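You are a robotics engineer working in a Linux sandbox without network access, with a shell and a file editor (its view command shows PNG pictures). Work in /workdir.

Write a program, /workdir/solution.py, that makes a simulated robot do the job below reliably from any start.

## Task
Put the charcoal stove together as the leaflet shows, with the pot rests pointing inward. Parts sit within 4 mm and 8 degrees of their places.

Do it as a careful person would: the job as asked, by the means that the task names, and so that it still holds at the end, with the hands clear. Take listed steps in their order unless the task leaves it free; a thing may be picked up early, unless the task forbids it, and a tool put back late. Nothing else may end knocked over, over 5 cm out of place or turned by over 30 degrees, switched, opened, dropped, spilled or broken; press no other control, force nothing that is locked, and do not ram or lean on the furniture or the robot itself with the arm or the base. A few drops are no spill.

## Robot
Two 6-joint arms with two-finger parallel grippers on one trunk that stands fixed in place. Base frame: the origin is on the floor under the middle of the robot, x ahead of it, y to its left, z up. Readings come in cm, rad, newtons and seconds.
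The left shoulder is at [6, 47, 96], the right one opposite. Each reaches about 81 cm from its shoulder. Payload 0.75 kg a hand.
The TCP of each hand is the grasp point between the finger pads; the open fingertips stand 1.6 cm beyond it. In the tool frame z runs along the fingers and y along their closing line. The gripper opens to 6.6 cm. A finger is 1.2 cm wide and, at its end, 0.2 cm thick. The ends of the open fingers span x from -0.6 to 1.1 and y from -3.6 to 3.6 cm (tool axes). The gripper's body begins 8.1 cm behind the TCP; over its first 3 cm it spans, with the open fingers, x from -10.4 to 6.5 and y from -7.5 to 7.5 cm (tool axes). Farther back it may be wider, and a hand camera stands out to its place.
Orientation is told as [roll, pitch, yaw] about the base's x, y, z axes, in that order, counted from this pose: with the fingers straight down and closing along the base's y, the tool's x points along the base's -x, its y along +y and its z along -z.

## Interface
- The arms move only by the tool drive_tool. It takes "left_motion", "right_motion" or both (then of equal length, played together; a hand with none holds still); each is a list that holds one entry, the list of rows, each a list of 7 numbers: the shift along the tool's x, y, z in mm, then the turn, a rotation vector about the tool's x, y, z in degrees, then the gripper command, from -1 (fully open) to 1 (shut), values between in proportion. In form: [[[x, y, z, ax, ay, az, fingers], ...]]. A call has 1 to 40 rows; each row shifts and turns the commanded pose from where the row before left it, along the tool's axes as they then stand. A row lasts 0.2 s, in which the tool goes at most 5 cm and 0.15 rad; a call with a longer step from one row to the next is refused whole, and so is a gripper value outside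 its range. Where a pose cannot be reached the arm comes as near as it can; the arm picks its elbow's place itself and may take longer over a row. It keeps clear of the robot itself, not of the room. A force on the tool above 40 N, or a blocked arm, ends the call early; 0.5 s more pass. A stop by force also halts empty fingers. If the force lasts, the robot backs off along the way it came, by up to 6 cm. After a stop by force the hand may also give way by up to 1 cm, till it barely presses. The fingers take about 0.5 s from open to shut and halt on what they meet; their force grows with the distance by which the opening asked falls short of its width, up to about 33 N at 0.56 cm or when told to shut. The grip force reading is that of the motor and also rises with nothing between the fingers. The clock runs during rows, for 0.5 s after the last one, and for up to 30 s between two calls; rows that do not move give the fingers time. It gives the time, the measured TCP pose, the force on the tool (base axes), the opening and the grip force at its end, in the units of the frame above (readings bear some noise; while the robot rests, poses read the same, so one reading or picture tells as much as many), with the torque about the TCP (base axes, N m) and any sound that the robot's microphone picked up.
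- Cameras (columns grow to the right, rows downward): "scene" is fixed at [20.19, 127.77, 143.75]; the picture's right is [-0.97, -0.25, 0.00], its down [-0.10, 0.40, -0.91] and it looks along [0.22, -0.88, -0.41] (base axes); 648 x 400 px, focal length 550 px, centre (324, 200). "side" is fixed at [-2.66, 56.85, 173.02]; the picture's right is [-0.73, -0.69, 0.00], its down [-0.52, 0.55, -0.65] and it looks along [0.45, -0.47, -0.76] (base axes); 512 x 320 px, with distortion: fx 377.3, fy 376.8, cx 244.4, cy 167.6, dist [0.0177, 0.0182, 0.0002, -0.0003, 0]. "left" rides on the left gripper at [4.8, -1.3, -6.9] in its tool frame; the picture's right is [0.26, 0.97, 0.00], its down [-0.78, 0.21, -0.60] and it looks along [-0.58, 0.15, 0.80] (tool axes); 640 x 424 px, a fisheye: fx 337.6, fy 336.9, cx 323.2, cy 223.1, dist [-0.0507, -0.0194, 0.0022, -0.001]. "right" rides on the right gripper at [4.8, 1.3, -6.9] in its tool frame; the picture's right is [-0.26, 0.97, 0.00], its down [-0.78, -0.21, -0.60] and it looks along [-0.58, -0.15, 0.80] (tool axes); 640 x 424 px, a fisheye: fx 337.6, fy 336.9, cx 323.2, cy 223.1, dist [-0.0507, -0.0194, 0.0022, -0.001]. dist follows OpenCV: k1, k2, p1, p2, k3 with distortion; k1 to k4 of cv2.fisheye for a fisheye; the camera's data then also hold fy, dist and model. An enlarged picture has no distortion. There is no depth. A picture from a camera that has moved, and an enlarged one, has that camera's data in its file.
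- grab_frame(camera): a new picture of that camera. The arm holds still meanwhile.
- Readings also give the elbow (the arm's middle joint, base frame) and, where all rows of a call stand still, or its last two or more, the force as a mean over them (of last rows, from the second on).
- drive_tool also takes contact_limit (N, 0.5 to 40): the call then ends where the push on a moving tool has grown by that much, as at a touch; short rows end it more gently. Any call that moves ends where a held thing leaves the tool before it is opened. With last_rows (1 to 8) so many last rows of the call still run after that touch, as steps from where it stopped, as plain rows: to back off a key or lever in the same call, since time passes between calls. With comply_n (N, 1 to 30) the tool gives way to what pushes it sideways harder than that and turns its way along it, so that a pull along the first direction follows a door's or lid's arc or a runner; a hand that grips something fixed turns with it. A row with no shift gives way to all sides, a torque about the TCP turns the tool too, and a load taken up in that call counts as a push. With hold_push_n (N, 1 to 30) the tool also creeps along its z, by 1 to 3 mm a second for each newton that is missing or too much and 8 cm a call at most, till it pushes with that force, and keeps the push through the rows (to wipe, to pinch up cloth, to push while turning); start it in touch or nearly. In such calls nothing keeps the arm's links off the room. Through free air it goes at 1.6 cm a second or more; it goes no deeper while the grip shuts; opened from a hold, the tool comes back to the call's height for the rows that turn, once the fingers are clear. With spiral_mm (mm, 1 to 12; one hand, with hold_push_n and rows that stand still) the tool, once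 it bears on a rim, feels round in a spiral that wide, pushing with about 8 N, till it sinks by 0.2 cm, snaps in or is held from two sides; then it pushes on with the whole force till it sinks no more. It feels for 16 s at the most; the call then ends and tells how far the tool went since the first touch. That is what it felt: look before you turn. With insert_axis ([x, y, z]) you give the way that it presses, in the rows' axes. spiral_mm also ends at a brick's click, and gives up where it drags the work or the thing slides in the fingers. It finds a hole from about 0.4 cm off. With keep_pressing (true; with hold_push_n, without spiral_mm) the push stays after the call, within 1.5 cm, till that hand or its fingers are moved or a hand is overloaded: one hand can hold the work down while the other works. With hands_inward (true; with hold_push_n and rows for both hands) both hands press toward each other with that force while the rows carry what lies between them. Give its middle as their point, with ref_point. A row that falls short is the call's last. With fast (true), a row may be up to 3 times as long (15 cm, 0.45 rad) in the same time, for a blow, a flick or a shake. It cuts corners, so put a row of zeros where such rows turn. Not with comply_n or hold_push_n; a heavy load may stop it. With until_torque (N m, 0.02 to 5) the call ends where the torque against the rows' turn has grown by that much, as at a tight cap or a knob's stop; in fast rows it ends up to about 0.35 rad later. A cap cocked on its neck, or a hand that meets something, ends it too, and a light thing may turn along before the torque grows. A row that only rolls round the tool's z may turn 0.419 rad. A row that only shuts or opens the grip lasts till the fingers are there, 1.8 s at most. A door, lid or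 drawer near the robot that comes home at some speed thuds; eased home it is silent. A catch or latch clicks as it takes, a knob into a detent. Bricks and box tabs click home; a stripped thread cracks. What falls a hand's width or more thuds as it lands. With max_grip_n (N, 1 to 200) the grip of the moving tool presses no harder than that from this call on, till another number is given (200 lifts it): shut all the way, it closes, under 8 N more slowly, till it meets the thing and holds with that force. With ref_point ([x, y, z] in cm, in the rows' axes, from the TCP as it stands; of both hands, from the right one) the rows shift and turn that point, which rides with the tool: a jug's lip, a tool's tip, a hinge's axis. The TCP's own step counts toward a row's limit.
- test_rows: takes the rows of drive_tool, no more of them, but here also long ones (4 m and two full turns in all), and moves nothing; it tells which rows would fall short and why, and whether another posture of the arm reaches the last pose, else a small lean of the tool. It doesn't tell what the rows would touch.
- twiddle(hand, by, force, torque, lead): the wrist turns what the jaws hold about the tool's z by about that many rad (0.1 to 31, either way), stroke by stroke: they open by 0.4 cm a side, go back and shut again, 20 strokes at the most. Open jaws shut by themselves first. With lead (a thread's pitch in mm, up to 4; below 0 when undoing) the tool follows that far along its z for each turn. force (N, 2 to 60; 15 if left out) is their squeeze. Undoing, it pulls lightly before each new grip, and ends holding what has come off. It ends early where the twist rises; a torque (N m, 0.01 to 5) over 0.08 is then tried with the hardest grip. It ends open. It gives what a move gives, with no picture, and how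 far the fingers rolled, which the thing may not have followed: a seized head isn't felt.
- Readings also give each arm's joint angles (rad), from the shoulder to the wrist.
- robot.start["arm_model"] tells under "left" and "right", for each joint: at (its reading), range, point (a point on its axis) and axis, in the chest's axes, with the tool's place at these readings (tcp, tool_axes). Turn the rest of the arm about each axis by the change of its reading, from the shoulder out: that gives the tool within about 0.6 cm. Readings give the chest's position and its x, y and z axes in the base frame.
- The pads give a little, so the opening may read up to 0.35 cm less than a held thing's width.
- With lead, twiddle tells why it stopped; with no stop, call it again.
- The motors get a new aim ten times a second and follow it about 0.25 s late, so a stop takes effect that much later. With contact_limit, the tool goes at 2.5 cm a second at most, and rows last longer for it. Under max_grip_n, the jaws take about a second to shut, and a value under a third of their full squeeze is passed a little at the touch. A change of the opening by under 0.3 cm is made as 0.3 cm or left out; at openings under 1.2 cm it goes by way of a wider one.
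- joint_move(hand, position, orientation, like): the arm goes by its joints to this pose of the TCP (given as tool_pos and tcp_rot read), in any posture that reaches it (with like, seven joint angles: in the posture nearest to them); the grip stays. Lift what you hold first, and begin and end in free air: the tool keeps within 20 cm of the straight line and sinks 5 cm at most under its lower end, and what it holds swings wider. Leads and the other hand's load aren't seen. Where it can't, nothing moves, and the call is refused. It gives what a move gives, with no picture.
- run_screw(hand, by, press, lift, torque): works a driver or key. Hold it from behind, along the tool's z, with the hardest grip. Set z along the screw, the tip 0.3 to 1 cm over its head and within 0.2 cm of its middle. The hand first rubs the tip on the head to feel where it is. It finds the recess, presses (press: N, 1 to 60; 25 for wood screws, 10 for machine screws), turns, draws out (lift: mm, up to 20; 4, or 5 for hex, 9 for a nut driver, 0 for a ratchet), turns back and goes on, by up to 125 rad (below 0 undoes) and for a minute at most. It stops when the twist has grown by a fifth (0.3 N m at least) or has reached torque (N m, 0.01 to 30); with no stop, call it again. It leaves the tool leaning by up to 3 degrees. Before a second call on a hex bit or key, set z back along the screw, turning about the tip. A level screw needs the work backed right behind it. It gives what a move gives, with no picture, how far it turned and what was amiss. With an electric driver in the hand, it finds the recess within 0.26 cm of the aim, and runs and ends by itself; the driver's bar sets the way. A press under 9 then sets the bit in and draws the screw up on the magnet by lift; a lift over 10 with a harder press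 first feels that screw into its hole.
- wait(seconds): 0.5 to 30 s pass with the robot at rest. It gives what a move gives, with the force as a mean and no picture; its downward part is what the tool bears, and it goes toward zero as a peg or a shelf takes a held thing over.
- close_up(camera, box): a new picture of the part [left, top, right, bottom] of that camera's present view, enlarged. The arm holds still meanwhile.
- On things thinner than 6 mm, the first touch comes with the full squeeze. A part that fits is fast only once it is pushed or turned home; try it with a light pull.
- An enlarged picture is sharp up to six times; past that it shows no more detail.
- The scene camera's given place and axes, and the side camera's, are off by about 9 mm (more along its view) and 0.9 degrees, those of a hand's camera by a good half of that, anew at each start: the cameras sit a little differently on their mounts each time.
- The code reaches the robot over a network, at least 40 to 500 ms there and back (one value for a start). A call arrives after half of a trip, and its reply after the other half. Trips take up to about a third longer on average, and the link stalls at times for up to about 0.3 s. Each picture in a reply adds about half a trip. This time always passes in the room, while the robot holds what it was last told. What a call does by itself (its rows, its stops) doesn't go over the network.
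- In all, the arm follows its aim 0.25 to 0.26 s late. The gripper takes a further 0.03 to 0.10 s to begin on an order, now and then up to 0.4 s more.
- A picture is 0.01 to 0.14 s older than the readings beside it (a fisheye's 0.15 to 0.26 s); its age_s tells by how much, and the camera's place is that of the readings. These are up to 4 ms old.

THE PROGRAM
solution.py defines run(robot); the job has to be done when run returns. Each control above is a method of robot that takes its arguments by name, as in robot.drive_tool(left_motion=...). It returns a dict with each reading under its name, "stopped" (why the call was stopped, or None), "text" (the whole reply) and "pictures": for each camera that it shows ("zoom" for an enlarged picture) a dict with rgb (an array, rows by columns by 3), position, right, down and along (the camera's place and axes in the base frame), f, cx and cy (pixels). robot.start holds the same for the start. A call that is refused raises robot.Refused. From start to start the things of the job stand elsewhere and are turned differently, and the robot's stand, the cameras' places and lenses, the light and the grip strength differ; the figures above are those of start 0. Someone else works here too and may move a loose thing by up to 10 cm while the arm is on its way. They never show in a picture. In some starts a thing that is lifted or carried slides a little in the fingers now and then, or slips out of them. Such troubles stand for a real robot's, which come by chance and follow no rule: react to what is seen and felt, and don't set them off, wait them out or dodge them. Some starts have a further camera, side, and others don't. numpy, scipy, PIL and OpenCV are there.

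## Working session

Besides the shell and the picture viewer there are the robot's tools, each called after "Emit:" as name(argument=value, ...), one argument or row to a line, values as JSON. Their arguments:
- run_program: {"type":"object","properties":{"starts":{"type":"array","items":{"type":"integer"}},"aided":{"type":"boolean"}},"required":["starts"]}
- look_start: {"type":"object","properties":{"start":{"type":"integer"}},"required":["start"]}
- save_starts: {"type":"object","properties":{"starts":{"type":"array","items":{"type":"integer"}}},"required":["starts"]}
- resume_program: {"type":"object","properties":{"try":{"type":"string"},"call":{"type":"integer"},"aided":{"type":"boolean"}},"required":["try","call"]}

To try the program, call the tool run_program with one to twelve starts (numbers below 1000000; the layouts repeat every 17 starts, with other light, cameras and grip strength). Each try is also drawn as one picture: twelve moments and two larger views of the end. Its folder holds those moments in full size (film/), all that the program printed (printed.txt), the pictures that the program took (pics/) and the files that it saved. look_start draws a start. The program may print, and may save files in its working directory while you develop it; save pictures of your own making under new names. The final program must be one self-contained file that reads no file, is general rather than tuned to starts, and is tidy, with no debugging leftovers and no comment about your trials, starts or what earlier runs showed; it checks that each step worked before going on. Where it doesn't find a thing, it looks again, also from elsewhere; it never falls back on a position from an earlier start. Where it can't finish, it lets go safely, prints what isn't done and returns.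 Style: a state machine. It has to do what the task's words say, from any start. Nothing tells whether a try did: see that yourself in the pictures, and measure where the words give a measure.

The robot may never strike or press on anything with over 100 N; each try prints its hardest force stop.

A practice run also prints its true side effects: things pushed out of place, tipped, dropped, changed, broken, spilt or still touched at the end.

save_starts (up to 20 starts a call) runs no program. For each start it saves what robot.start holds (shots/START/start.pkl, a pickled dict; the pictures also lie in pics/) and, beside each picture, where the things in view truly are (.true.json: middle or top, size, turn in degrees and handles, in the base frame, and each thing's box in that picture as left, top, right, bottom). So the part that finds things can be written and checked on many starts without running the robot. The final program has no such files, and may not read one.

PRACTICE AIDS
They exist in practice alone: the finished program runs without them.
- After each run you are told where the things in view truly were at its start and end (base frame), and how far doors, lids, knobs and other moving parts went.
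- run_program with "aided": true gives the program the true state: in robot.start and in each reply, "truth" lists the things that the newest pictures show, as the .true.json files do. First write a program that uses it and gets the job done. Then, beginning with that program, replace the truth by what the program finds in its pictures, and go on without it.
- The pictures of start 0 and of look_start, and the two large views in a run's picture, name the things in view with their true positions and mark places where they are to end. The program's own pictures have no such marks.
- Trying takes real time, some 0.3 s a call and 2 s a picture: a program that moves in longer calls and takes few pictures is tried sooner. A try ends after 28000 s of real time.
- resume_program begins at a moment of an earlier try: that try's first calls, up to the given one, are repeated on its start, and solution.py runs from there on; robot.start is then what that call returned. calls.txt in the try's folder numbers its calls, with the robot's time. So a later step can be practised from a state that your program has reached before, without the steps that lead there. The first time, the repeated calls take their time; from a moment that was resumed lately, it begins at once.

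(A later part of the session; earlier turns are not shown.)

View /workdir/pics/a.png

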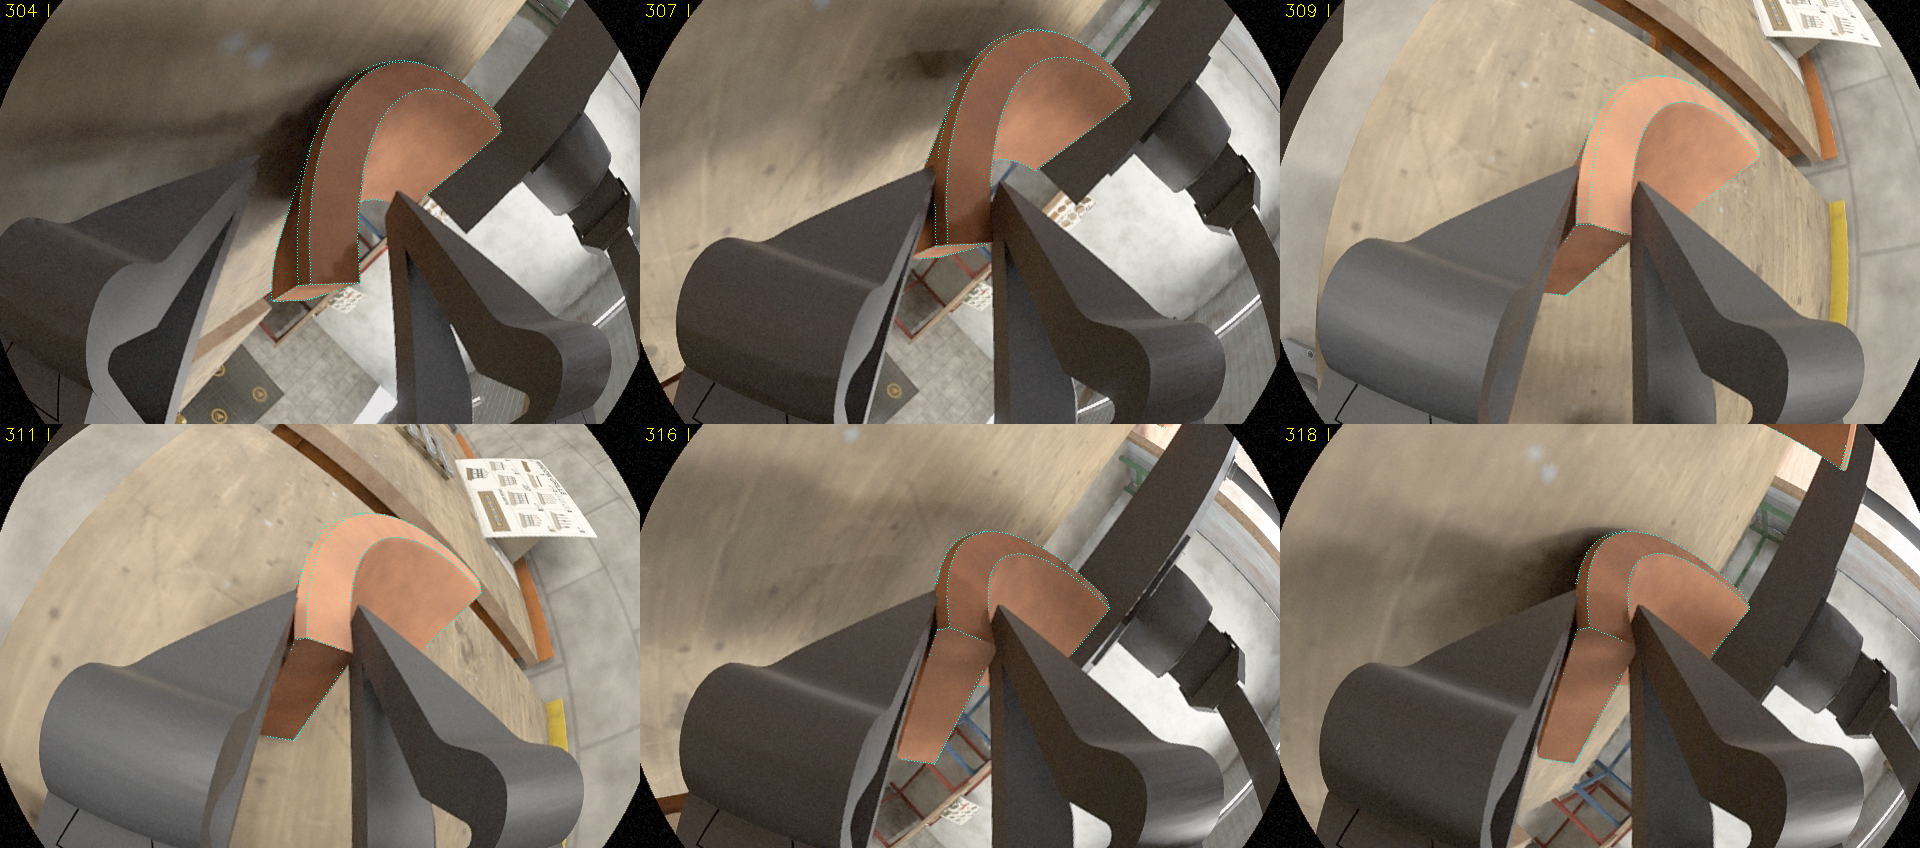

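```bash
cd /workdir && cmp solution.py bak/final_044.py && echo same && wc -l solution.py && awk 'length>120' solution.py | wc -l && tail -30 dev/ends.txt && cat dev/ends.py
```

```text
same
2470 solution.py
0
54 29.2 -0.9 -127 25.0 2.0 -127 35.1 -5.5 53 34.2 -12.0 -98 29.8 -1.7 144 41.0 -3.1 23 41.9 -10.6 -37 27.1 -8.9 -157 36.0 3.0 83
55 30.4 1.0 -136 27.0 4.6 45 35.6 -4.2 45 34.0 -10.4 -106 30.9 0.4 136 42.1 -2.5 16 27.4 -6.3 -165 41.7 -10.3 -45 38.0 4.1 75
56 30.0 0.5 -126 25.8 3.3 -126 35.9 -3.9 -126 30.7 -0.2 142 35.3 -10.3 -97 41.8 -1.5 25 28.1 -7.5 -156 36.8 4.6 84 42.9 -9.0 -36
57 29.6 -8.1 -55 25.3 -10.8 125 35.5 -3.6 -54 30.3 -7.3 -145 41.4 -6.4 -25 34.9 2.9 97 36.3 -12.2 -85 27.7 -0.1 155 42.5 1.3 35
58 29.3 -7.6 -55 25.1 -10.6 -55 35.6 -3.4 -55 30.1 -7.2 -145 35.0 2.9 95 41.3 -6.2 -25 36.1 -12.1 -85 27.7 0.1 155 42.5 1.4 35
59 30.5 -2.9 -136 27.0 0.8 44 35.7 -8.2 44 42.0 -6.5 13 34.0 -14.3 -106 31.3 -3.3 133 41.7 -14.3 -46 27.4 -10.2 -166 38.1 0.1 74
60 31.1 -6.6 -55 27.1 -9.6 125 37.2 -2.4 125 43.1 -5.4 -26 31.9 -6.3 -144 36.5 4.0 96 44.3 2.5 35 38.0 -11.0 -85 29.4 1.1 155
61 30.5 -0.2 -126 26.6 2.9 54 36.6 -4.3 55 35.9 -10.9 -98 31.3 -0.6 143 42.5 -1.8 25 28.7 -8.0 -156 43.5 -9.5 -36 37.4 4.1 84
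62 34.2 -0.3 -136 30.7 3.5 -135 39.4 -5.5 44 45.5 -3.9 15 37.6 -11.9 -106 34.7 -0.9 134 31.1 -7.7 -166 45.4 -11.7 -46 41.7 2.8 75
63 30.5 -1.7 -134 26.9 2.0 -134 35.9 -6.6 -134 34.4 -12.8 -105 42.3 -5.1 15 31.4 -2.2 136 42.1 -12.6 -44 27.7 -9.1 -164 38.0 1.7 76
64 29.4 -7.6 -54 25.3 -10.8 126 35.4 -3.5 126 34.8 2.9 96 41.5 -6.2 -24 30.1 -7.2 -146 36.4 -12.0 -84 27.6 0.0 156 42.4 1.6 36
65 30.5 -2.9 -135 26.8 0.7 45 35.6 -8.3 -136 41.8 -6.6 15 31.2 -3.7 135 34.0 -14.5 -105 27.3 -10.4 -165 41.6 -14.3 -45 37.9 0.1 75
66 37.8 -9.4 -72 33.1 -11.1 -72 44.8 -7.3 108 38.6 -9.3 -164 46.1 -1.0 80 49.7 -11.4 -43 43.0 -15.7 -102 38.4 -1.6 138 53.0 -4.6 18
67 32.2 -8.2 -90 27.1 -8.0 -90 39.5 -8.0 -90 42.9 -13.8 -59 33.1 -7.9 -180 42.7 -2.5 59 35.2 -15.6 -120 35.3 -0.7 120 48.1 -8.2 0
68 32.8 -8.4 -54 28.8 -11.3 126 38.9 -3.9 -54 38.1 2.8 95 33.6 -7.8 -143 44.6 -6.6 -24 39.7 -12.4 -84 31.0 -0.4 156 45.8 1.2 36
69 29.7 -8.2 -54 25.6 -11.1 125 36.0 -4.0 -54 35.3 2.5 94 30.5 -7.7 -146 41.9 -6.8 -24 36.5 -12.6 -85 27.9 -0.5 155 42.8 0.9 35
70 34.2 -2.6 -136 30.6 1.0 -135 39.3 -7.9 44 37.5 -14.4 -104 34.5 -3.2 133 45.7 -6.4 13 30.9 -10.2 -166 45.2 -14.1 -46 41.5 0.3 74
71 29.2 -0.7 -126 25.0 2.2 -126 35.0 -5.1 53 34.1 -11.7 -99 29.7 -1.2 145 40.9 -2.6 24 41.9 -10.2 -36 27.1 -8.6 -156 35.9 3.4 84
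72 29.1 -0.1 -126 25.2 3.0 54 35.2 -4.3 54 34.6 -10.6 -97 30.1 -0.5 144 41.1 -1.7 26 27.4 -7.8 -156 42.2 -9.3 -36 36.1 4.2 84
73 31.5 4.0 -145 28.5 8.1 -144 35.8 -2.2 36 32.0 3.3 125 42.1 -1.4 7 33.2 -7.9 -114 40.8 -9.0 -54 27.2 -3.0 -174 39.2 5.8 66
74 29.5 -8.1 -54 25.3 -10.9 126 35.4 -3.6 -54 29.9 -7.4 -145 41.1 -6.3 -24 34.6 2.8 97 27.5 -0.1 156 36.2 -12.2 -84 42.3 1.3 36
75 29.0 -7.9 -54 25.0 -10.8 -54 34.9 -3.6 126 29.7 -7.5 -145 34.4 2.6 95 41.0 -6.4 -24 35.9 -12.3 -84 27.2 -0.2 156 42.0 1.3 36
76 30.3 -3.3 -136 26.8 0.5 45 35.6 -8.3 -136 41.9 -6.5 17 34.0 -14.8 -105 31.1 -3.8 134 27.3 -10.7 -165 41.6 -14.6 -45 37.9 -0.2 75
77 30.5 -7.3 -54 26.6 -10.2 126 36.8 -3.0 126 42.7 -5.7 -27 31.4 -6.7 -143 35.9 3.5 96 28.9 0.5 156 37.5 -11.5 -84 43.7 2.0 36
78 30.1 -2.5 -126 26.1 0.7 54 36.2 -6.6 -127 35.5 -13.0 -97 31.0 -2.6 143 42.2 -4.1 22 28.3 -10.2 -156 43.1 -11.8 -36 37.1 1.9 84
79 33.9 -0.8 -136 30.5 3.0 -136 39.1 -5.9 44 45.5 -4.3 16 37.4 -12.3 -107 34.7 -1.4 134 30.8 -8.0 -166 45.1 -12.2 -46 41.5 2.3 74
80 30.1 -1.6 -135 26.6 2.1 45 35.5 -6.8 44 33.6 -13.0 -106 41.8 -5.2 13 30.9 -2.1 134 41.5 -12.8 -45 27.1 -8.9 -165 37.6 1.6 75
81 29.6 -7.9 -54 25.4 -10.9 126 35.5 -3.5 127 34.9 3.0 96 41.6 -6.2 -24 30.4 -7.3 -145 36.4 -12.0 -84 27.7 0.0 156 42.4 1.6 36
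82 30.7 -2.5 -135 27.3 1.1 44 35.9 -7.8 -136 31.4 -3.1 133 42.2 -6.0 18 34.1 -14.0 -106 41.9 -14.0 -46 27.5 -10.0 -166 38.1 0.4 74
83 38.9 -10.3 -64 34.5 -12.7 -64 45.6 -7.2 -64 39.9 -10.0 -154 46.0 -0.6 86 51.1 -11.0 -35 45.0 -15.8 -94 53.3 -3.5 26 38.5 -2.4 146
"""seat errors (mm, deg) from the true end places: start, then x y yaw of pan, shutter, grate, 3 linings, 3 rests"""
import numpy as np,sys
u=lambda a:np.array([np.cos(np.radians(a)),np.sin(np.radians(a))])
w=lambda a,p:(a+p/2)%p-p/2
for l in open('/workdir/dev/ends.txt'):
    s,*v=l.split()
    if int(s)<int(sys.argv[1]): continue
    v=np.array(v,float).reshape(9,3);c=v[6:,:2].mean(0);r=v[:,:2]-c;ang=np.degrees(np.arctan2(r[:,1],r[:,0]))
    a=ang[6]+w(np.r_[ang[6:],v[6:,2]]-ang[6],120).mean();out=[]
    for k,R in enumerate([7.4,12.53,0,6.57,6.57,6.57,8.65,8.65,8.65]):
        b=ang[k]-w(ang[k]-a-60*(k<6),120)
        out.append('%.1f/%.0f'%(10*np.linalg.norm(r[k]-R*u(b)),abs(w(v[k,2]-a,30))))
    print(s,'pan',out[0],'shut',out[1],'grate',out[2],'lin',*out[3:6],'rests',*out[6:])
```

Emit:
run_program(
  starts=[84,85,86,87,88,89,90,91,92,93,94,95],
  aided=false,
)

```text
start 84: the program ran to its end; ended at 989 s after 548 calls; force stops 0; side effects: none; picture: runs/045_start84/film.png
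truly, at the start (base frame, cm): ash pan middle [38.5, -9.5, 75.2], turned 6.0 degrees; air shutter middle [42.0, -30.0, 78.9], turned -90.0 degrees; cast grate middle [35.8, 14.4, 75.2], turned 142.0 degrees; clay lining middle [67.8, 26.9, 77.8], turned -92.0 degrees; clay lining middle [60.0, 37.8, 77.8], turned -84.0 degrees; clay lining middle [46.6, 56.1, 77.8], turned 22.0 degrees; pot rest middle [58.4, -19.0, 78.5], turned 0.0 degrees; pot rest middle [58.4, -25.0, 78.5], turned 0.0 degrees; pot rest middle [58.4, -31.0, 78.5], turned 0.0 degrees; stove body middle [58.5, 5.0, 81.3], turned -90.0 degrees
truly, at the end (base frame, cm): ash pan middle [37.2, -15.0, 77.4], turned -19.0 degrees; air shutter middle [35.4, -19.8, 79.9], turned -18.0 degrees; cast grate middle [39.5, -7.9, 83.2], turned -19.0 degrees; clay lining middle [45.6, -6.5, 86.4], turned 12.0 degrees; clay lining middle [37.3, -13.9, 86.4], turned -108.0 degrees; clay lining middle [34.9, -3.1, 86.4], turned 133.0 degrees; pot rest middle [45.1, -14.3, 88.7], turned -48.0 degrees; pot rest middle [31.0, -9.7, 88.7], turned -168.0 degrees; pot rest middle [42.1, 0.2, 88.7], turned 72.0 degrees
Trouble: the lining isn't where it was
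The stove is put together.

start 85: the program ran to its end; ended at 1003 s after 625 calls; force stops 0; side effects: none; picture: runs/045_start85/film.png
truly, at the start (base frame, cm): ash pan middle [33.1, -21.9, 75.2], turned -1.0 degrees; air shutter middle [42.0, -35.0, 78.9], turned -90.0 degrees; cast grate middle [37.3, 14.5, 75.2], turned 85.0 degrees; clay lining middle [54.5, 24.5, 77.8], turned 79.0 degrees; clay lining middle [69.0, 43.5, 77.8], turned -84.0 degrees; clay lining middle [42.0, 40.3, 77.8], turned 31.0 degrees; pot rest middle [58.4, -24.0, 78.5], turned 0.0 degrees; pot rest middle [58.4, -30.0, 78.5], turned 0.0 degrees; pot rest middle [58.4, -36.0, 78.5], turned 0.0 degrees; stove body middle [58.5, 0.0, 81.3], turned -90.0 degrees
truly, at the end (base frame, cm): ash pan middle [34.9, -3.4, 77.4], turned -135.0 degrees; air shutter middle [31.4, 0.3, 79.9], turned 46.0 degrees; cast grate middle [40.4, -8.3, 83.2], turned -135.0 degrees; clay lining middle [35.6, -3.8, 86.4], turned 135.0 degrees; clay lining middle [46.6, -7.0, 86.4], turned 14.0 degrees; clay lining middle [38.4, -14.8, 86.4], turned -106.0 degrees; pot rest middle [46.3, -14.5, 88.7], turned -45.0 degrees; pot rest middle [31.9, -10.8, 88.7], turned -165.0 degrees; pot rest middle [42.4, -0.2, 88.7], turned 75.0 degrees
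Trouble: stopped in row 7 (right hand): the held thing left the tool; the commanded pose is now the measured one
Trouble: the lining isn't where it was
Trouble: stopped in row 6 (right hand): the held thing left the tool; the commanded pose is now the measured one
The stove is put together.

start 86: the program ran to its end; ended at 755 s after 434 calls; force stops 0; side effects: none; picture: runs/045_start86/film.png
truly, at the start (base frame, cm): ash pan middle [34.6, -10.7, 75.2], turned 177.0 degrees; air shutter middle [37.0, -35.0, 78.9], turned -90.0 degrees; cast grate middle [32.5, 16.6, 75.2], turned -100.0 degrees; clay lining middle [51.5, 22.4, 77.8], turned -96.0 degrees; clay lining middle [55.3, 42.3, 77.8], turned -18.0 degrees; clay lining middle [36.7, 50.2, 77.8], turned -50.0 degrees; pot rest middle [53.4, -24.0, 78.5], turned 0.0 degrees; pot rest middle [53.4, -30.0, 78.5], turned 0.0 degrees; pot rest middle [53.4, -36.0, 78.5], turned 0.0 degrees; stove body middle [53.5, 0.0, 81.3], turned -90.0 degrees
truly, at the end (base frame, cm): ash pan middle [29.8, -8.2, 77.4], turned -54.0 degrees; air shutter middle [25.8, -11.2, 79.9], turned 126.0 degrees; cast grate middle [35.8, -3.8, 83.2], turned -54.0 degrees; clay lining middle [35.2, 2.5, 86.4], turned 94.0 degrees; clay lining middle [30.7, -7.7, 86.4], turned -144.0 degrees; clay lining middle [41.8, -6.7, 86.4], turned -24.0 degrees; pot rest middle [36.7, -12.5, 88.7], turned -84.0 degrees; pot rest middle [28.0, -0.5, 88.7], turned 156.0 degrees; pot rest middle [42.8, 1.1, 88.7], turned 36.0 degrees
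The stove is put together.

start 87: the program ran to its end; ended at 728 s after 505 calls; force stops 0; side effects: none; picture: runs/045_start87/film.png
truly, at the start (base frame, cm): ash pan middle [36.7, -26.6, 75.2], turned -77.0 degrees; air shutter middle [42.0, -40.0, 78.9], turned -90.0 degrees; cast grate middle [38.2, 13.1, 75.2], turned -49.0 degrees; clay lining middle [64.2, 14.3, 77.8], turned -88.0 degrees; clay lining middle [61.5, 34.3, 77.8], turned 72.0 degrees; clay lining middle [37.8, 36.0, 77.8], turned -1.0 degrees; pot rest middle [58.4, -29.0, 78.5], turned 0.0 degrees; pot rest middle [58.4, -35.0, 78.5], turned 0.0 degrees; pot rest middle [58.4, -41.0, 78.5], turned 0.0 degrees; stove body middle [58.5, -5.0, 81.3], turned -90.0 degrees
truly, at the end (base frame, cm): ash pan middle [34.2, -2.5, 77.4], turned -137.0 degrees; air shutter middle [30.7, 1.1, 79.9], turned -136.0 degrees; cast grate middle [39.2, -7.9, 83.2], turned 44.0 degrees; clay lining middle [37.4, -14.2, 86.4], turned -107.0 degrees; clay lining middle [34.8, -3.3, 86.4], turned 134.0 degrees; clay lining middle [45.6, -6.1, 86.4], turned 16.0 degrees; pot rest middle [30.9, -10.0, 88.7], turned -166.0 degrees; pot rest middle [45.1, -14.1, 88.7], turned -46.0 degrees; pot rest middle [41.6, 0.3, 88.7], turned 74.0 degrees
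Trouble: stopped in row 6 (right hand): the held thing left the tool; the commanded pose is now the measured one
Trouble: stopped in row 6 (left hand): the held thing left the tool; the commanded pose is now the measured one
The stove is put together.

start 88: the program ran to its end; ended at 646 s after 476 calls; force stops 0; side effects: none; picture: runs/045_start88/film.png
truly, at the start (base frame, cm): ash pan middle [38.6, -24.8, 75.2], turned -88.0 degrees; air shutter middle [37.0, -40.0, 78.9], turned -90.0 degrees; cast grate middle [31.4, 0.7, 75.2], turned -154.0 degrees; clay lining middle [61.6, 21.3, 77.8], turned -65.0 degrees; clay lining middle [46.4, 32.2, 77.8], turned -176.0 degrees; clay lining middle [32.3, 27.2, 77.8], turned -33.0 degrees; pot rest middle [53.4, -29.0, 78.5], turned 0.0 degrees; pot rest middle [53.4, -35.0, 78.5], turned 0.0 degrees; pot rest middle [53.4, -41.0, 78.5], turned 0.0 degrees; stove body middle [53.5, -5.0, 81.3], turned -90.0 degrees
truly, at the end (base frame, cm): ash pan middle [30.1, -1.3, 77.4], turned -125.0 degrees; air shutter middle [25.8, 1.5, 79.9], turned -125.0 degrees; cast grate middle [36.0, -5.4, 83.2], turned 55.0 degrees; clay lining middle [35.6, -12.1, 86.4], turned -97.0 degrees; clay lining middle [30.9, -1.8, 86.4], turned 144.0 degrees; clay lining middle [42.1, -2.9, 86.4], turned 26.0 degrees; pot rest middle [28.4, -9.3, 88.7], turned -155.0 degrees; pot rest middle [43.2, -10.6, 88.7], turned -35.0 degrees; pot rest middle [36.9, 2.9, 88.7], turned 85.0 degrees
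The stove is put together.

start 89: the program ran to its end; ended at 711 s after 422 calls; force stops 0; side effects: none; picture: runs/045_start89/film.png
truly, at the start (base frame, cm): ash pan middle [38.6, -22.0, 75.2], turned -105.0 degrees; air shutter middle [37.0, -35.0, 78.9], turned -90.0 degrees; cast grate middle [35.0, 22.4, 75.2], turned 177.0 degrees; clay lining middle [60.6, 22.7, 77.8], turned -67.0 degrees; clay lining middle [55.0, 39.2, 77.8], turned 134.0 degrees; clay lining middle [35.0, 39.8, 77.8], turned -20.0 degrees; pot rest middle [53.4, -24.0, 78.5], turned 0.0 degrees; pot rest middle [53.4, -30.0, 78.5], turned 0.0 degrees; pot rest middle [53.4, -36.0, 78.5], turned 0.0 degrees; stove body middle [53.5, 0.0, 81.3], turned -90.0 degrees
truly, at the end (base frame, cm): ash pan middle [30.4, 0.9, 77.4], turned -135.0 degrees; air shutter middle [27.0, 4.6, 79.9], turned 45.0 degrees; cast grate middle [35.7, -4.0, 83.2], turned 46.0 degrees; clay lining middle [34.3, -10.5, 86.4], turned -104.0 degrees; clay lining middle [31.1, 0.3, 86.4], turned 136.0 degrees; clay lining middle [41.9, -2.4, 86.4], turned 16.0 degrees; pot rest middle [27.5, -6.4, 88.7], turned -165.0 degrees; pot rest middle [41.9, -10.1, 88.7], turned -45.0 degrees; pot rest middle [38.0, 4.2, 88.7], turned 75.0 degrees
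The stove is put together.

start 90: the program ran to its end; ended at 679 s after 466 calls; force stops 0; side effects: none; picture: runs/045_start90/film.png
truly, at the start (base frame, cm): ash pan middle [39.7, -24.9, 75.2], turned -91.0 degrees; air shutter middle [37.0, -40.0, 78.9], turned -90.0 degrees; cast grate middle [32.1, -3.9, 75.2], turned -2.0 degrees; clay lining middle [45.1, 21.3, 77.8], turned 85.0 degrees; clay lining middle [55.3, 36.1, 77.8], turned 169.0 degrees; clay lining middle [37.9, 37.6, 77.8], turned 43.0 degrees; pot rest middle [53.4, -29.0, 78.5], turned 0.0 degrees; pot rest middle [53.4, -35.0, 78.5], turned 0.0 degrees; pot rest middle [53.4, -41.0, 78.5], turned 0.0 degrees; stove body middle [53.5, -5.0, 81.3], turned -90.0 degrees
truly, at the end (base frame, cm): ash pan middle [31.7, 3.1, 77.4], turned -143.0 degrees; air shutter middle [28.6, 7.1, 79.9], turned -143.0 degrees; cast grate middle [36.0, -2.8, 83.2], turned 37.0 degrees; clay lining middle [32.1, 2.4, 86.4], turned 126.0 degrees; clay lining middle [33.2, -8.9, 86.4], turned -115.0 degrees; clay lining middle [42.4, -2.0, 86.4], turned 9.0 degrees; pot rest middle [41.2, -9.7, 88.7], turned -53.0 degrees; pot rest middle [27.5, -4.0, 88.7], turned -173.0 degrees; pot rest middle [39.3, 5.1, 88.7], turned 67.0 degrees
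The stove is put together.

start 91: the program ran to its end; ended at 3559 s after 1555 calls; force stops 0; side effects: none; picture: runs/045_start91/film.png
truly, at the start (base frame, cm): ash pan middle [37.6, -17.1, 75.2], turned -73.0 degrees; air shutter middle [37.0, -30.0, 78.9], turned -90.0 degrees; cast grate middle [31.2, 3.9, 75.2], turned 137.0 degrees; clay lining middle [56.3, 30.9, 77.8], turned -86.0 degrees; clay lining middle [57.4, 47.9, 77.8], turned 34.0 degrees; clay lining middle [35.1, 38.8, 77.8], turned -167.0 degrees; pot rest middle [53.4, -19.0, 78.5], turned 0.0 degrees; pot rest middle [53.4, -25.0, 78.5], turned 0.0 degrees; pot rest middle [53.4, -31.0, 78.5], turned 0.0 degrees; stove body middle [53.5, 5.0, 81.3], turned -90.0 degrees
truly, at the end (base frame, cm): ash pan middle [37.6, -17.1, 75.2], turned -73.0 degrees; air shutter middle [37.0, -30.0, 78.9], turned -90.0 degrees; cast grate middle [31.2, 3.9, 75.2], turned 137.0 degrees; clay lining middle [56.3, 30.9, 77.8], turned -86.0 degrees; clay lining middle [57.4, 47.9, 77.8], turned 34.0 degrees; clay lining middle [35.1, 38.8, 77.8], turned -167.0 degrees; pot rest middle [53.4, -19.0, 78.5], turned 0.0 degrees; pot rest middle [53.4, -25.0, 78.5], turned 0.0 degrees; pot rest middle [53.4, -31.0, 78.5], turned 0.0 degrees
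Trouble: the pot rests' stand can't be found
Trouble: the pot rests' stand can't be found
Trouble: the pot rests' stand can't be found
Trouble: the pot rests' stand can't be found
Trouble: the pot rests' stand can't be found
Trouble: the pot rests' stand can't be found
Trouble: the pot rests' stand can't be found
Trouble: the pot rests' stand can't be found
Trouble: the pot rests' stand can't be found
Trouble: the pot rests' stand can't be found
Trouble: the pot rests' stand can't be found
Trouble: the pot rests' stand can't be found
Trouble: the pot rests' stand can't be found
Trouble: the pot rests' stand can't be found
Trouble: the pot rests' stand can't be found
Trouble: the pot rests' stand can't be found
Trouble: the pot rests' stand can't be found
Trouble: the pot rests' stand can't be found
Trouble: the pot rests' stand can't be found
Trouble: the pot rests' stand can't be found
Trouble: the pot rests' stand can't be found
Trouble: the pot rests' stand can't be found
Trouble: the pot rests' stand can't be found
Trouble: the pot rests' stand can't be found
Not fitted: ash pan, shutter, grate, lining, lining, lining, pot rest, pot rest, pot rest

start 92: the program ran to its end; ended at 787 s after 563 calls; force stops 0; side effects: none; picture: runs/045_start92/film.png
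truly, at the start (base frame, cm): ash pan middle [33.5, -21.0, 75.2], turned -79.0 degrees; air shutter middle [37.0, -35.0, 78.9], turned -90.0 degrees; cast grate middle [32.8, 7.2, 75.2], turned -97.0 degrees; clay lining middle [52.4, 21.3, 77.8], turned -103.0 degrees; clay lining middle [49.9, 46.1, 77.8], turned 138.0 degrees; clay lining middle [31.0, 26.1, 77.8], turned -4.0 degrees; pot rest middle [53.4, -24.0, 78.5], turned 0.0 degrees; pot rest middle [53.4, -30.0, 78.5], turned 0.0 degrees; pot rest middle [53.4, -36.0, 78.5], turned 0.0 degrees; stove body middle [53.5, 0.0, 81.3], turned -90.0 degrees
truly, at the end (base frame, cm): ash pan middle [28.0, -9.1, 77.4], turned -81.0 degrees; air shutter middle [23.0, -10.0, 79.9], turned -81.0 degrees; cast grate middle [35.3, -8.2, 83.2], turned 99.0 degrees; clay lining middle [29.0, -9.3, 86.4], turned -171.0 degrees; clay lining middle [37.5, -2.0, 86.4], turned 70.0 degrees; clay lining middle [39.3, -13.2, 86.4], turned -51.0 degrees; pot rest middle [32.2, -16.1, 88.7], turned -111.0 degrees; pot rest middle [29.9, -1.5, 88.7], turned 129.0 degrees; pot rest middle [43.8, -6.8, 88.7], turned 9.0 degrees
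Trouble: stopped in row 6 (right hand): the held thing left the tool; the commanded pose is now the measured one
The stove is put together.

start 93: the program ran to its end; ended at 901 s after 536 calls; force stops 0; side effects: none; picture: runs/045_start93/film.png
truly, at the start (base frame, cm): ash pan middle [63.6, -27.6, 75.2], turned -4.0 degrees; air shutter middle [37.0, -35.0, 78.9], turned -90.0 degrees; cast grate middle [30.2, 4.9, 75.2], turned 84.0 degrees; clay lining middle [67.1, 21.6, 77.8], turned -110.0 degrees; clay lining middle [62.9, 38.2, 77.8], turned -65.0 degrees; clay lining middle [35.7, 30.6, 77.8], turned 90.0 degrees; pot rest middle [53.4, -24.0, 78.5], turned 0.0 degrees; pot rest middle [53.4, -30.0, 78.5], turned 0.0 degrees; pot rest middle [53.4, -36.0, 78.5], turned 0.0 degrees; stove body middle [53.5, 0.0, 81.3], turned -90.0 degrees
truly, at the end (base frame, cm): ash pan middle [30.4, -2.8, 77.4], turned -136.0 degrees; air shutter middle [26.8, 0.8, 79.9], turned 45.0 degrees; cast grate middle [35.6, -8.1, 83.2], turned 44.0 degrees; clay lining middle [42.0, -6.3, 86.4], turned 17.0 degrees; clay lining middle [34.1, -14.4, 86.4], turned -105.0 degrees; clay lining middle [31.1, -3.4, 86.4], turned 134.0 degrees; pot rest middle [27.3, -10.3, 88.7], turned -165.0 degrees; pot rest middle [41.6, -14.2, 88.7], turned -45.0 degrees; pot rest middle [37.9, 0.2, 88.7], turned 75.0 degrees
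The stove is put together.

start 94: the program ran to its end; ended at 609 s after 456 calls; force stops 0; side effects: none; picture: runs/045_start94/film.png
truly, at the start (base frame, cm): ash pan middle [32.2, -14.1, 75.2], turned 178.0 degrees; air shutter middle [37.0, -35.0, 78.9], turned -90.0 degrees; cast grate middle [33.7, 22.2, 75.2], turned -81.0 degrees; clay lining middle [59.7, 24.6, 77.8], turned 103.0 degrees; clay lining middle [62.4, 38.6, 77.8], turned -96.0 degrees; clay lining middle [36.3, 46.2, 77.8], turned 158.0 degrees; pot rest middle [53.4, -24.0, 78.5], turned 0.0 degrees; pot rest middle [53.4, -30.0, 78.5], turned 0.0 degrees; pot rest middle [53.4, -36.0, 78.5], turned 0.0 degrees; stove body middle [53.5, 0.0, 81.3], turned -90.0 degrees
truly, at the end (base frame, cm): ash pan middle [30.2, -5.1, 77.4], turned -54.0 degrees; air shutter middle [26.2, -8.1, 79.9], turned 126.0 degrees; cast grate middle [36.3, -0.9, 83.2], turned 127.0 degrees; clay lining middle [42.2, -3.7, 86.4], turned -24.0 degrees; clay lining middle [31.0, -4.8, 86.4], turned -144.0 degrees; clay lining middle [35.6, 5.4, 86.4], turned 96.0 degrees; pot rest middle [37.2, -9.4, 88.7], turned -84.0 degrees; pot rest middle [43.2, 4.2, 88.7], turned 36.0 degrees; pot rest middle [28.4, 2.6, 88.7], turned 156.0 degrees
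The stove is put together.

start 95: the program ran to its end; ended at 721 s after 500 calls; force stops 0; side effects: none; picture: runs/045_start95/film.png
truly, at the start (base frame, cm): ash pan middle [34.0, -16.4, 75.2], turned -85.0 degrees; air shutter middle [37.0, -30.0, 78.9], turned -90.0 degrees; cast grate middle [30.5, 3.5, 75.2], turned -98.0 degrees; clay lining middle [60.5, 32.2, 77.8], turned -68.0 degrees; clay lining middle [45.6, 50.6, 77.8], turned 87.0 degrees; clay lining middle [38.9, 35.1, 77.8], turned -5.0 degrees; pot rest middle [53.4, -19.0, 78.5], turned 0.0 degrees; pot rest middle [53.4, -25.0, 78.5], turned 0.0 degrees; pot rest middle [53.4, -31.0, 78.5], turned 0.0 degrees; stove body middle [53.5, 5.0, 81.3], turned -90.0 degrees
truly, at the end (base frame, cm): ash pan middle [30.4, -0.2, 77.4], turned -126.0 degrees; air shutter middle [26.4, 2.9, 79.9], turned 54.0 degrees; cast grate middle [36.4, -4.4, 83.2], turned -126.0 degrees; clay lining middle [35.9, -11.0, 86.4], turned -95.0 degrees; clay lining middle [31.1, -0.8, 86.4], turned 143.0 degrees; clay lining middle [42.3, -1.7, 86.4], turned 26.0 degrees; pot rest middle [28.5, -7.9, 88.7], turned -156.0 degrees; pot rest middle [43.3, -9.5, 88.7], turned -36.0 degrees; pot rest middle [37.3, 4.1, 88.7], turned 84.0 degrees
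The stove is put together.
```

```bash
cd /workdir && cat >> dev/ends.txt <<'E'
84 37.2 -15.0 -19 35.4 -19.8 -18 39.5 -7.9 -19 45.6 -6.5 12 37.3 -13.9 -108 34.9 -3.1 133 45.1 -14.3 -48 31.0 -9.7 -168 42.1 0.2 72
85 34.9 -3.4 -135 31.4 0.3 46 40.4 -8.3 -135 35.6 -3.8 135 46.6 -7.0 14 38.4 -14.8 -106 46.3 -14.5 -45 31.9 -10.8 -165 42.4 -0.2 75
86 29.8 -8.2 -54 25.8 -11.2 126 35.8 -3.8 -54 35.2 2.5 94 30.7 -7.7 -144 41.8 -6.7 -24 36.7 -12.5 -84 28.0 -0.5 156 42.8 1.1 36
87 34.2 -2.5 -137 30.7 1.1 -136 39.2 -7.9 44 37.4 -14.2 -107 34.8 -3.3 134 45.6 -6.1 16 30.9 -10.0 -166 45.1 -14.1 -46 41.6 0.3 74
88 30.1 -1.3 -125 25.8 1.5 -125 36.0 -5.4 55 35.6 -12.1 -97 30.9 -1.8 144 42.1 -2.9 26 28.4 -9.3 -155 43.2 -10.6 -35 36.9 2.9 85
89 30.4 0.9 -135 27.0 4.6 45 35.7 -4.0 46 34.3 -10.5 -104 31.1 0.3 136 41.9 -2.4 16 27.5 -6.4 -165 41.9 -10.1 -45 38.0 4.2 75
90 31.7 3.1 -143 28.6 7.1 -143 36.0 -2.8 37 32.1 2.4 126 33.2 -8.9 -115 42.4 -2.0 9 41.2 -9.7 -53 27.5 -4.0 -173 39.3 5.1 67
92 28.0 -9.1 -81 23.0 -10.0 -81 35.3 -8.2 99 29.0 -9.3 -171 37.5 -2.0 70 39.3 -13.2 -51 32.2 -16.1 -111 29.9 -1.5 129 43.8 -6.8 9
93 30.4 -2.8 -136 26.8 0.8 45 35.6 -8.1 44 42.0 -6.3 17 34.1 -14.4 -105 31.1 -3.4 134 27.3 -10.3 -165 41.6 -14.2 -45 37.9 0.2 75
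94 30.2 -5.1 -54 26.2 -8.1 126 36.3 -0.9 127 42.2 -3.7 -24 31.0 -4.8 -144 35.6 5.4 96 37.2 -9.4 -84 43.2 4.2 36 28.4 2.6 156
95 30.4 -0.2 -126 26.4 2.9 54 36.4 -4.4 -126 35.9 -11.0 -95 31.1 -0.8 143 42.3 -1.7 26 28.5 -7.9 -156 43.3 -9.5 -36 37.3 4.1 84
E
dev/py ends.py 84; ls runs/045_start91 runs/045_start91/pics | head -60; wc -l src/*; grep -n "stand can't be found" src/*
```

```text
84 pan 1.1/1 shut 1.1/0 grate 1.1/1 lin 2.4/0 2.8/0 1.3/1 rests 1.0/0 0.7/0 0.9/0
85 pan 1.3/0 shut 0.9/1 grate 2.8/0 lin 0.9/0 2.3/1 1.3/1 rests 1.0/0 0.6/0 0.6/0
86 pan 1.2/0 shut 1.7/0 grate 1.7/0 lin 0.9/2 2.2/0 0.7/0 rests 0.8/0 0.9/0 0.4/0
87 pan 1.7/1 shut 1.9/0 grate 0.3/0 lin 0.5/1 1.9/0 2.5/2 rests 1.0/0 1.2/0 0.8/0
88 pan 1.2/0 shut 1.0/0 grate 3.1/0 lin 1.1/2 1.5/1 0.2/1 rests 0.8/0 0.6/0 0.5/0
89 pan 2.6/0 shut 1.6/0 grate 1.4/1 lin 1.9/1 2.3/1 2.4/1 rests 0.6/0 1.0/0 0.6/0
90 pan 1.9/0 shut 1.8/0 grate 0.7/0 lin 0.8/1 2.6/2 1.2/2 rests 0.6/0 0.9/0 0.5/0
92 pan 1.9/0 shut 1.2/0 grate 0.7/0 lin 2.4/0 1.6/1 1.4/0 rests 1.1/0 1.0/0 0.5/0
93 pan 0.5/1 shut 0.3/0 grate 0.0/1 lin 1.3/2 2.2/0 1.4/1 rests 0.6/0 1.0/0 0.6/0
94 pan 1.5/0 shut 1.6/0 grate 0.5/1 lin 1.9/0 0.7/0 2.7/0 rests 0.7/0 0.6/0 0.6/0
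95 pan 1.3/0 shut 1.6/0 grate 0.5/0 lin 2.3/1 2.4/1 1.0/2 rests 0.6/0 0.6/0 0.7/0
runs/045_start91:
calls.txt
film
film.png
pics
printed.txt
solution.py

runs/045_start91/pics:
000_left.json
000_left.png
000_right.json
000_right.png
000_scene.json
000_scene.png
000_side.json
000_side.png
002_right.json
002_right.png
003_right.json
003_right.png
004_left.json
004_left.png
006_left.json
006_left.png
009_right.json
009_right.png
010_left.json
010_left.png
013_right.json
013_right.png
014_left.json
014_left.png
016_right.json
016_right.png
017_left.json
017_left.png
022_left.json
022_left.png
025_left.json
025_left.png
027_left.json
027_left.png
030_left.json
030_left.png
032_left.json
032_left.png
035_left.json
035_left.png
037_left.json
037_left.png
041_right.json
041_right.png
045_left.json
045_left.png
049_right.json
049_right.png
052_right.json
052_right.png
054_right.json
   229 src/10_geom.py
    97 src/20_shapes.py
   235 src/30_vision.py
   197 src/40_arm.py
   209 src/50_kinds.py
   454 src/60_world.py
   159 src/65_hunt.py
   272 src/70_plan.py
    72 src/75_station.py
   247 src/80_moves.py
   299 src/90_job.py
  2470 total
```

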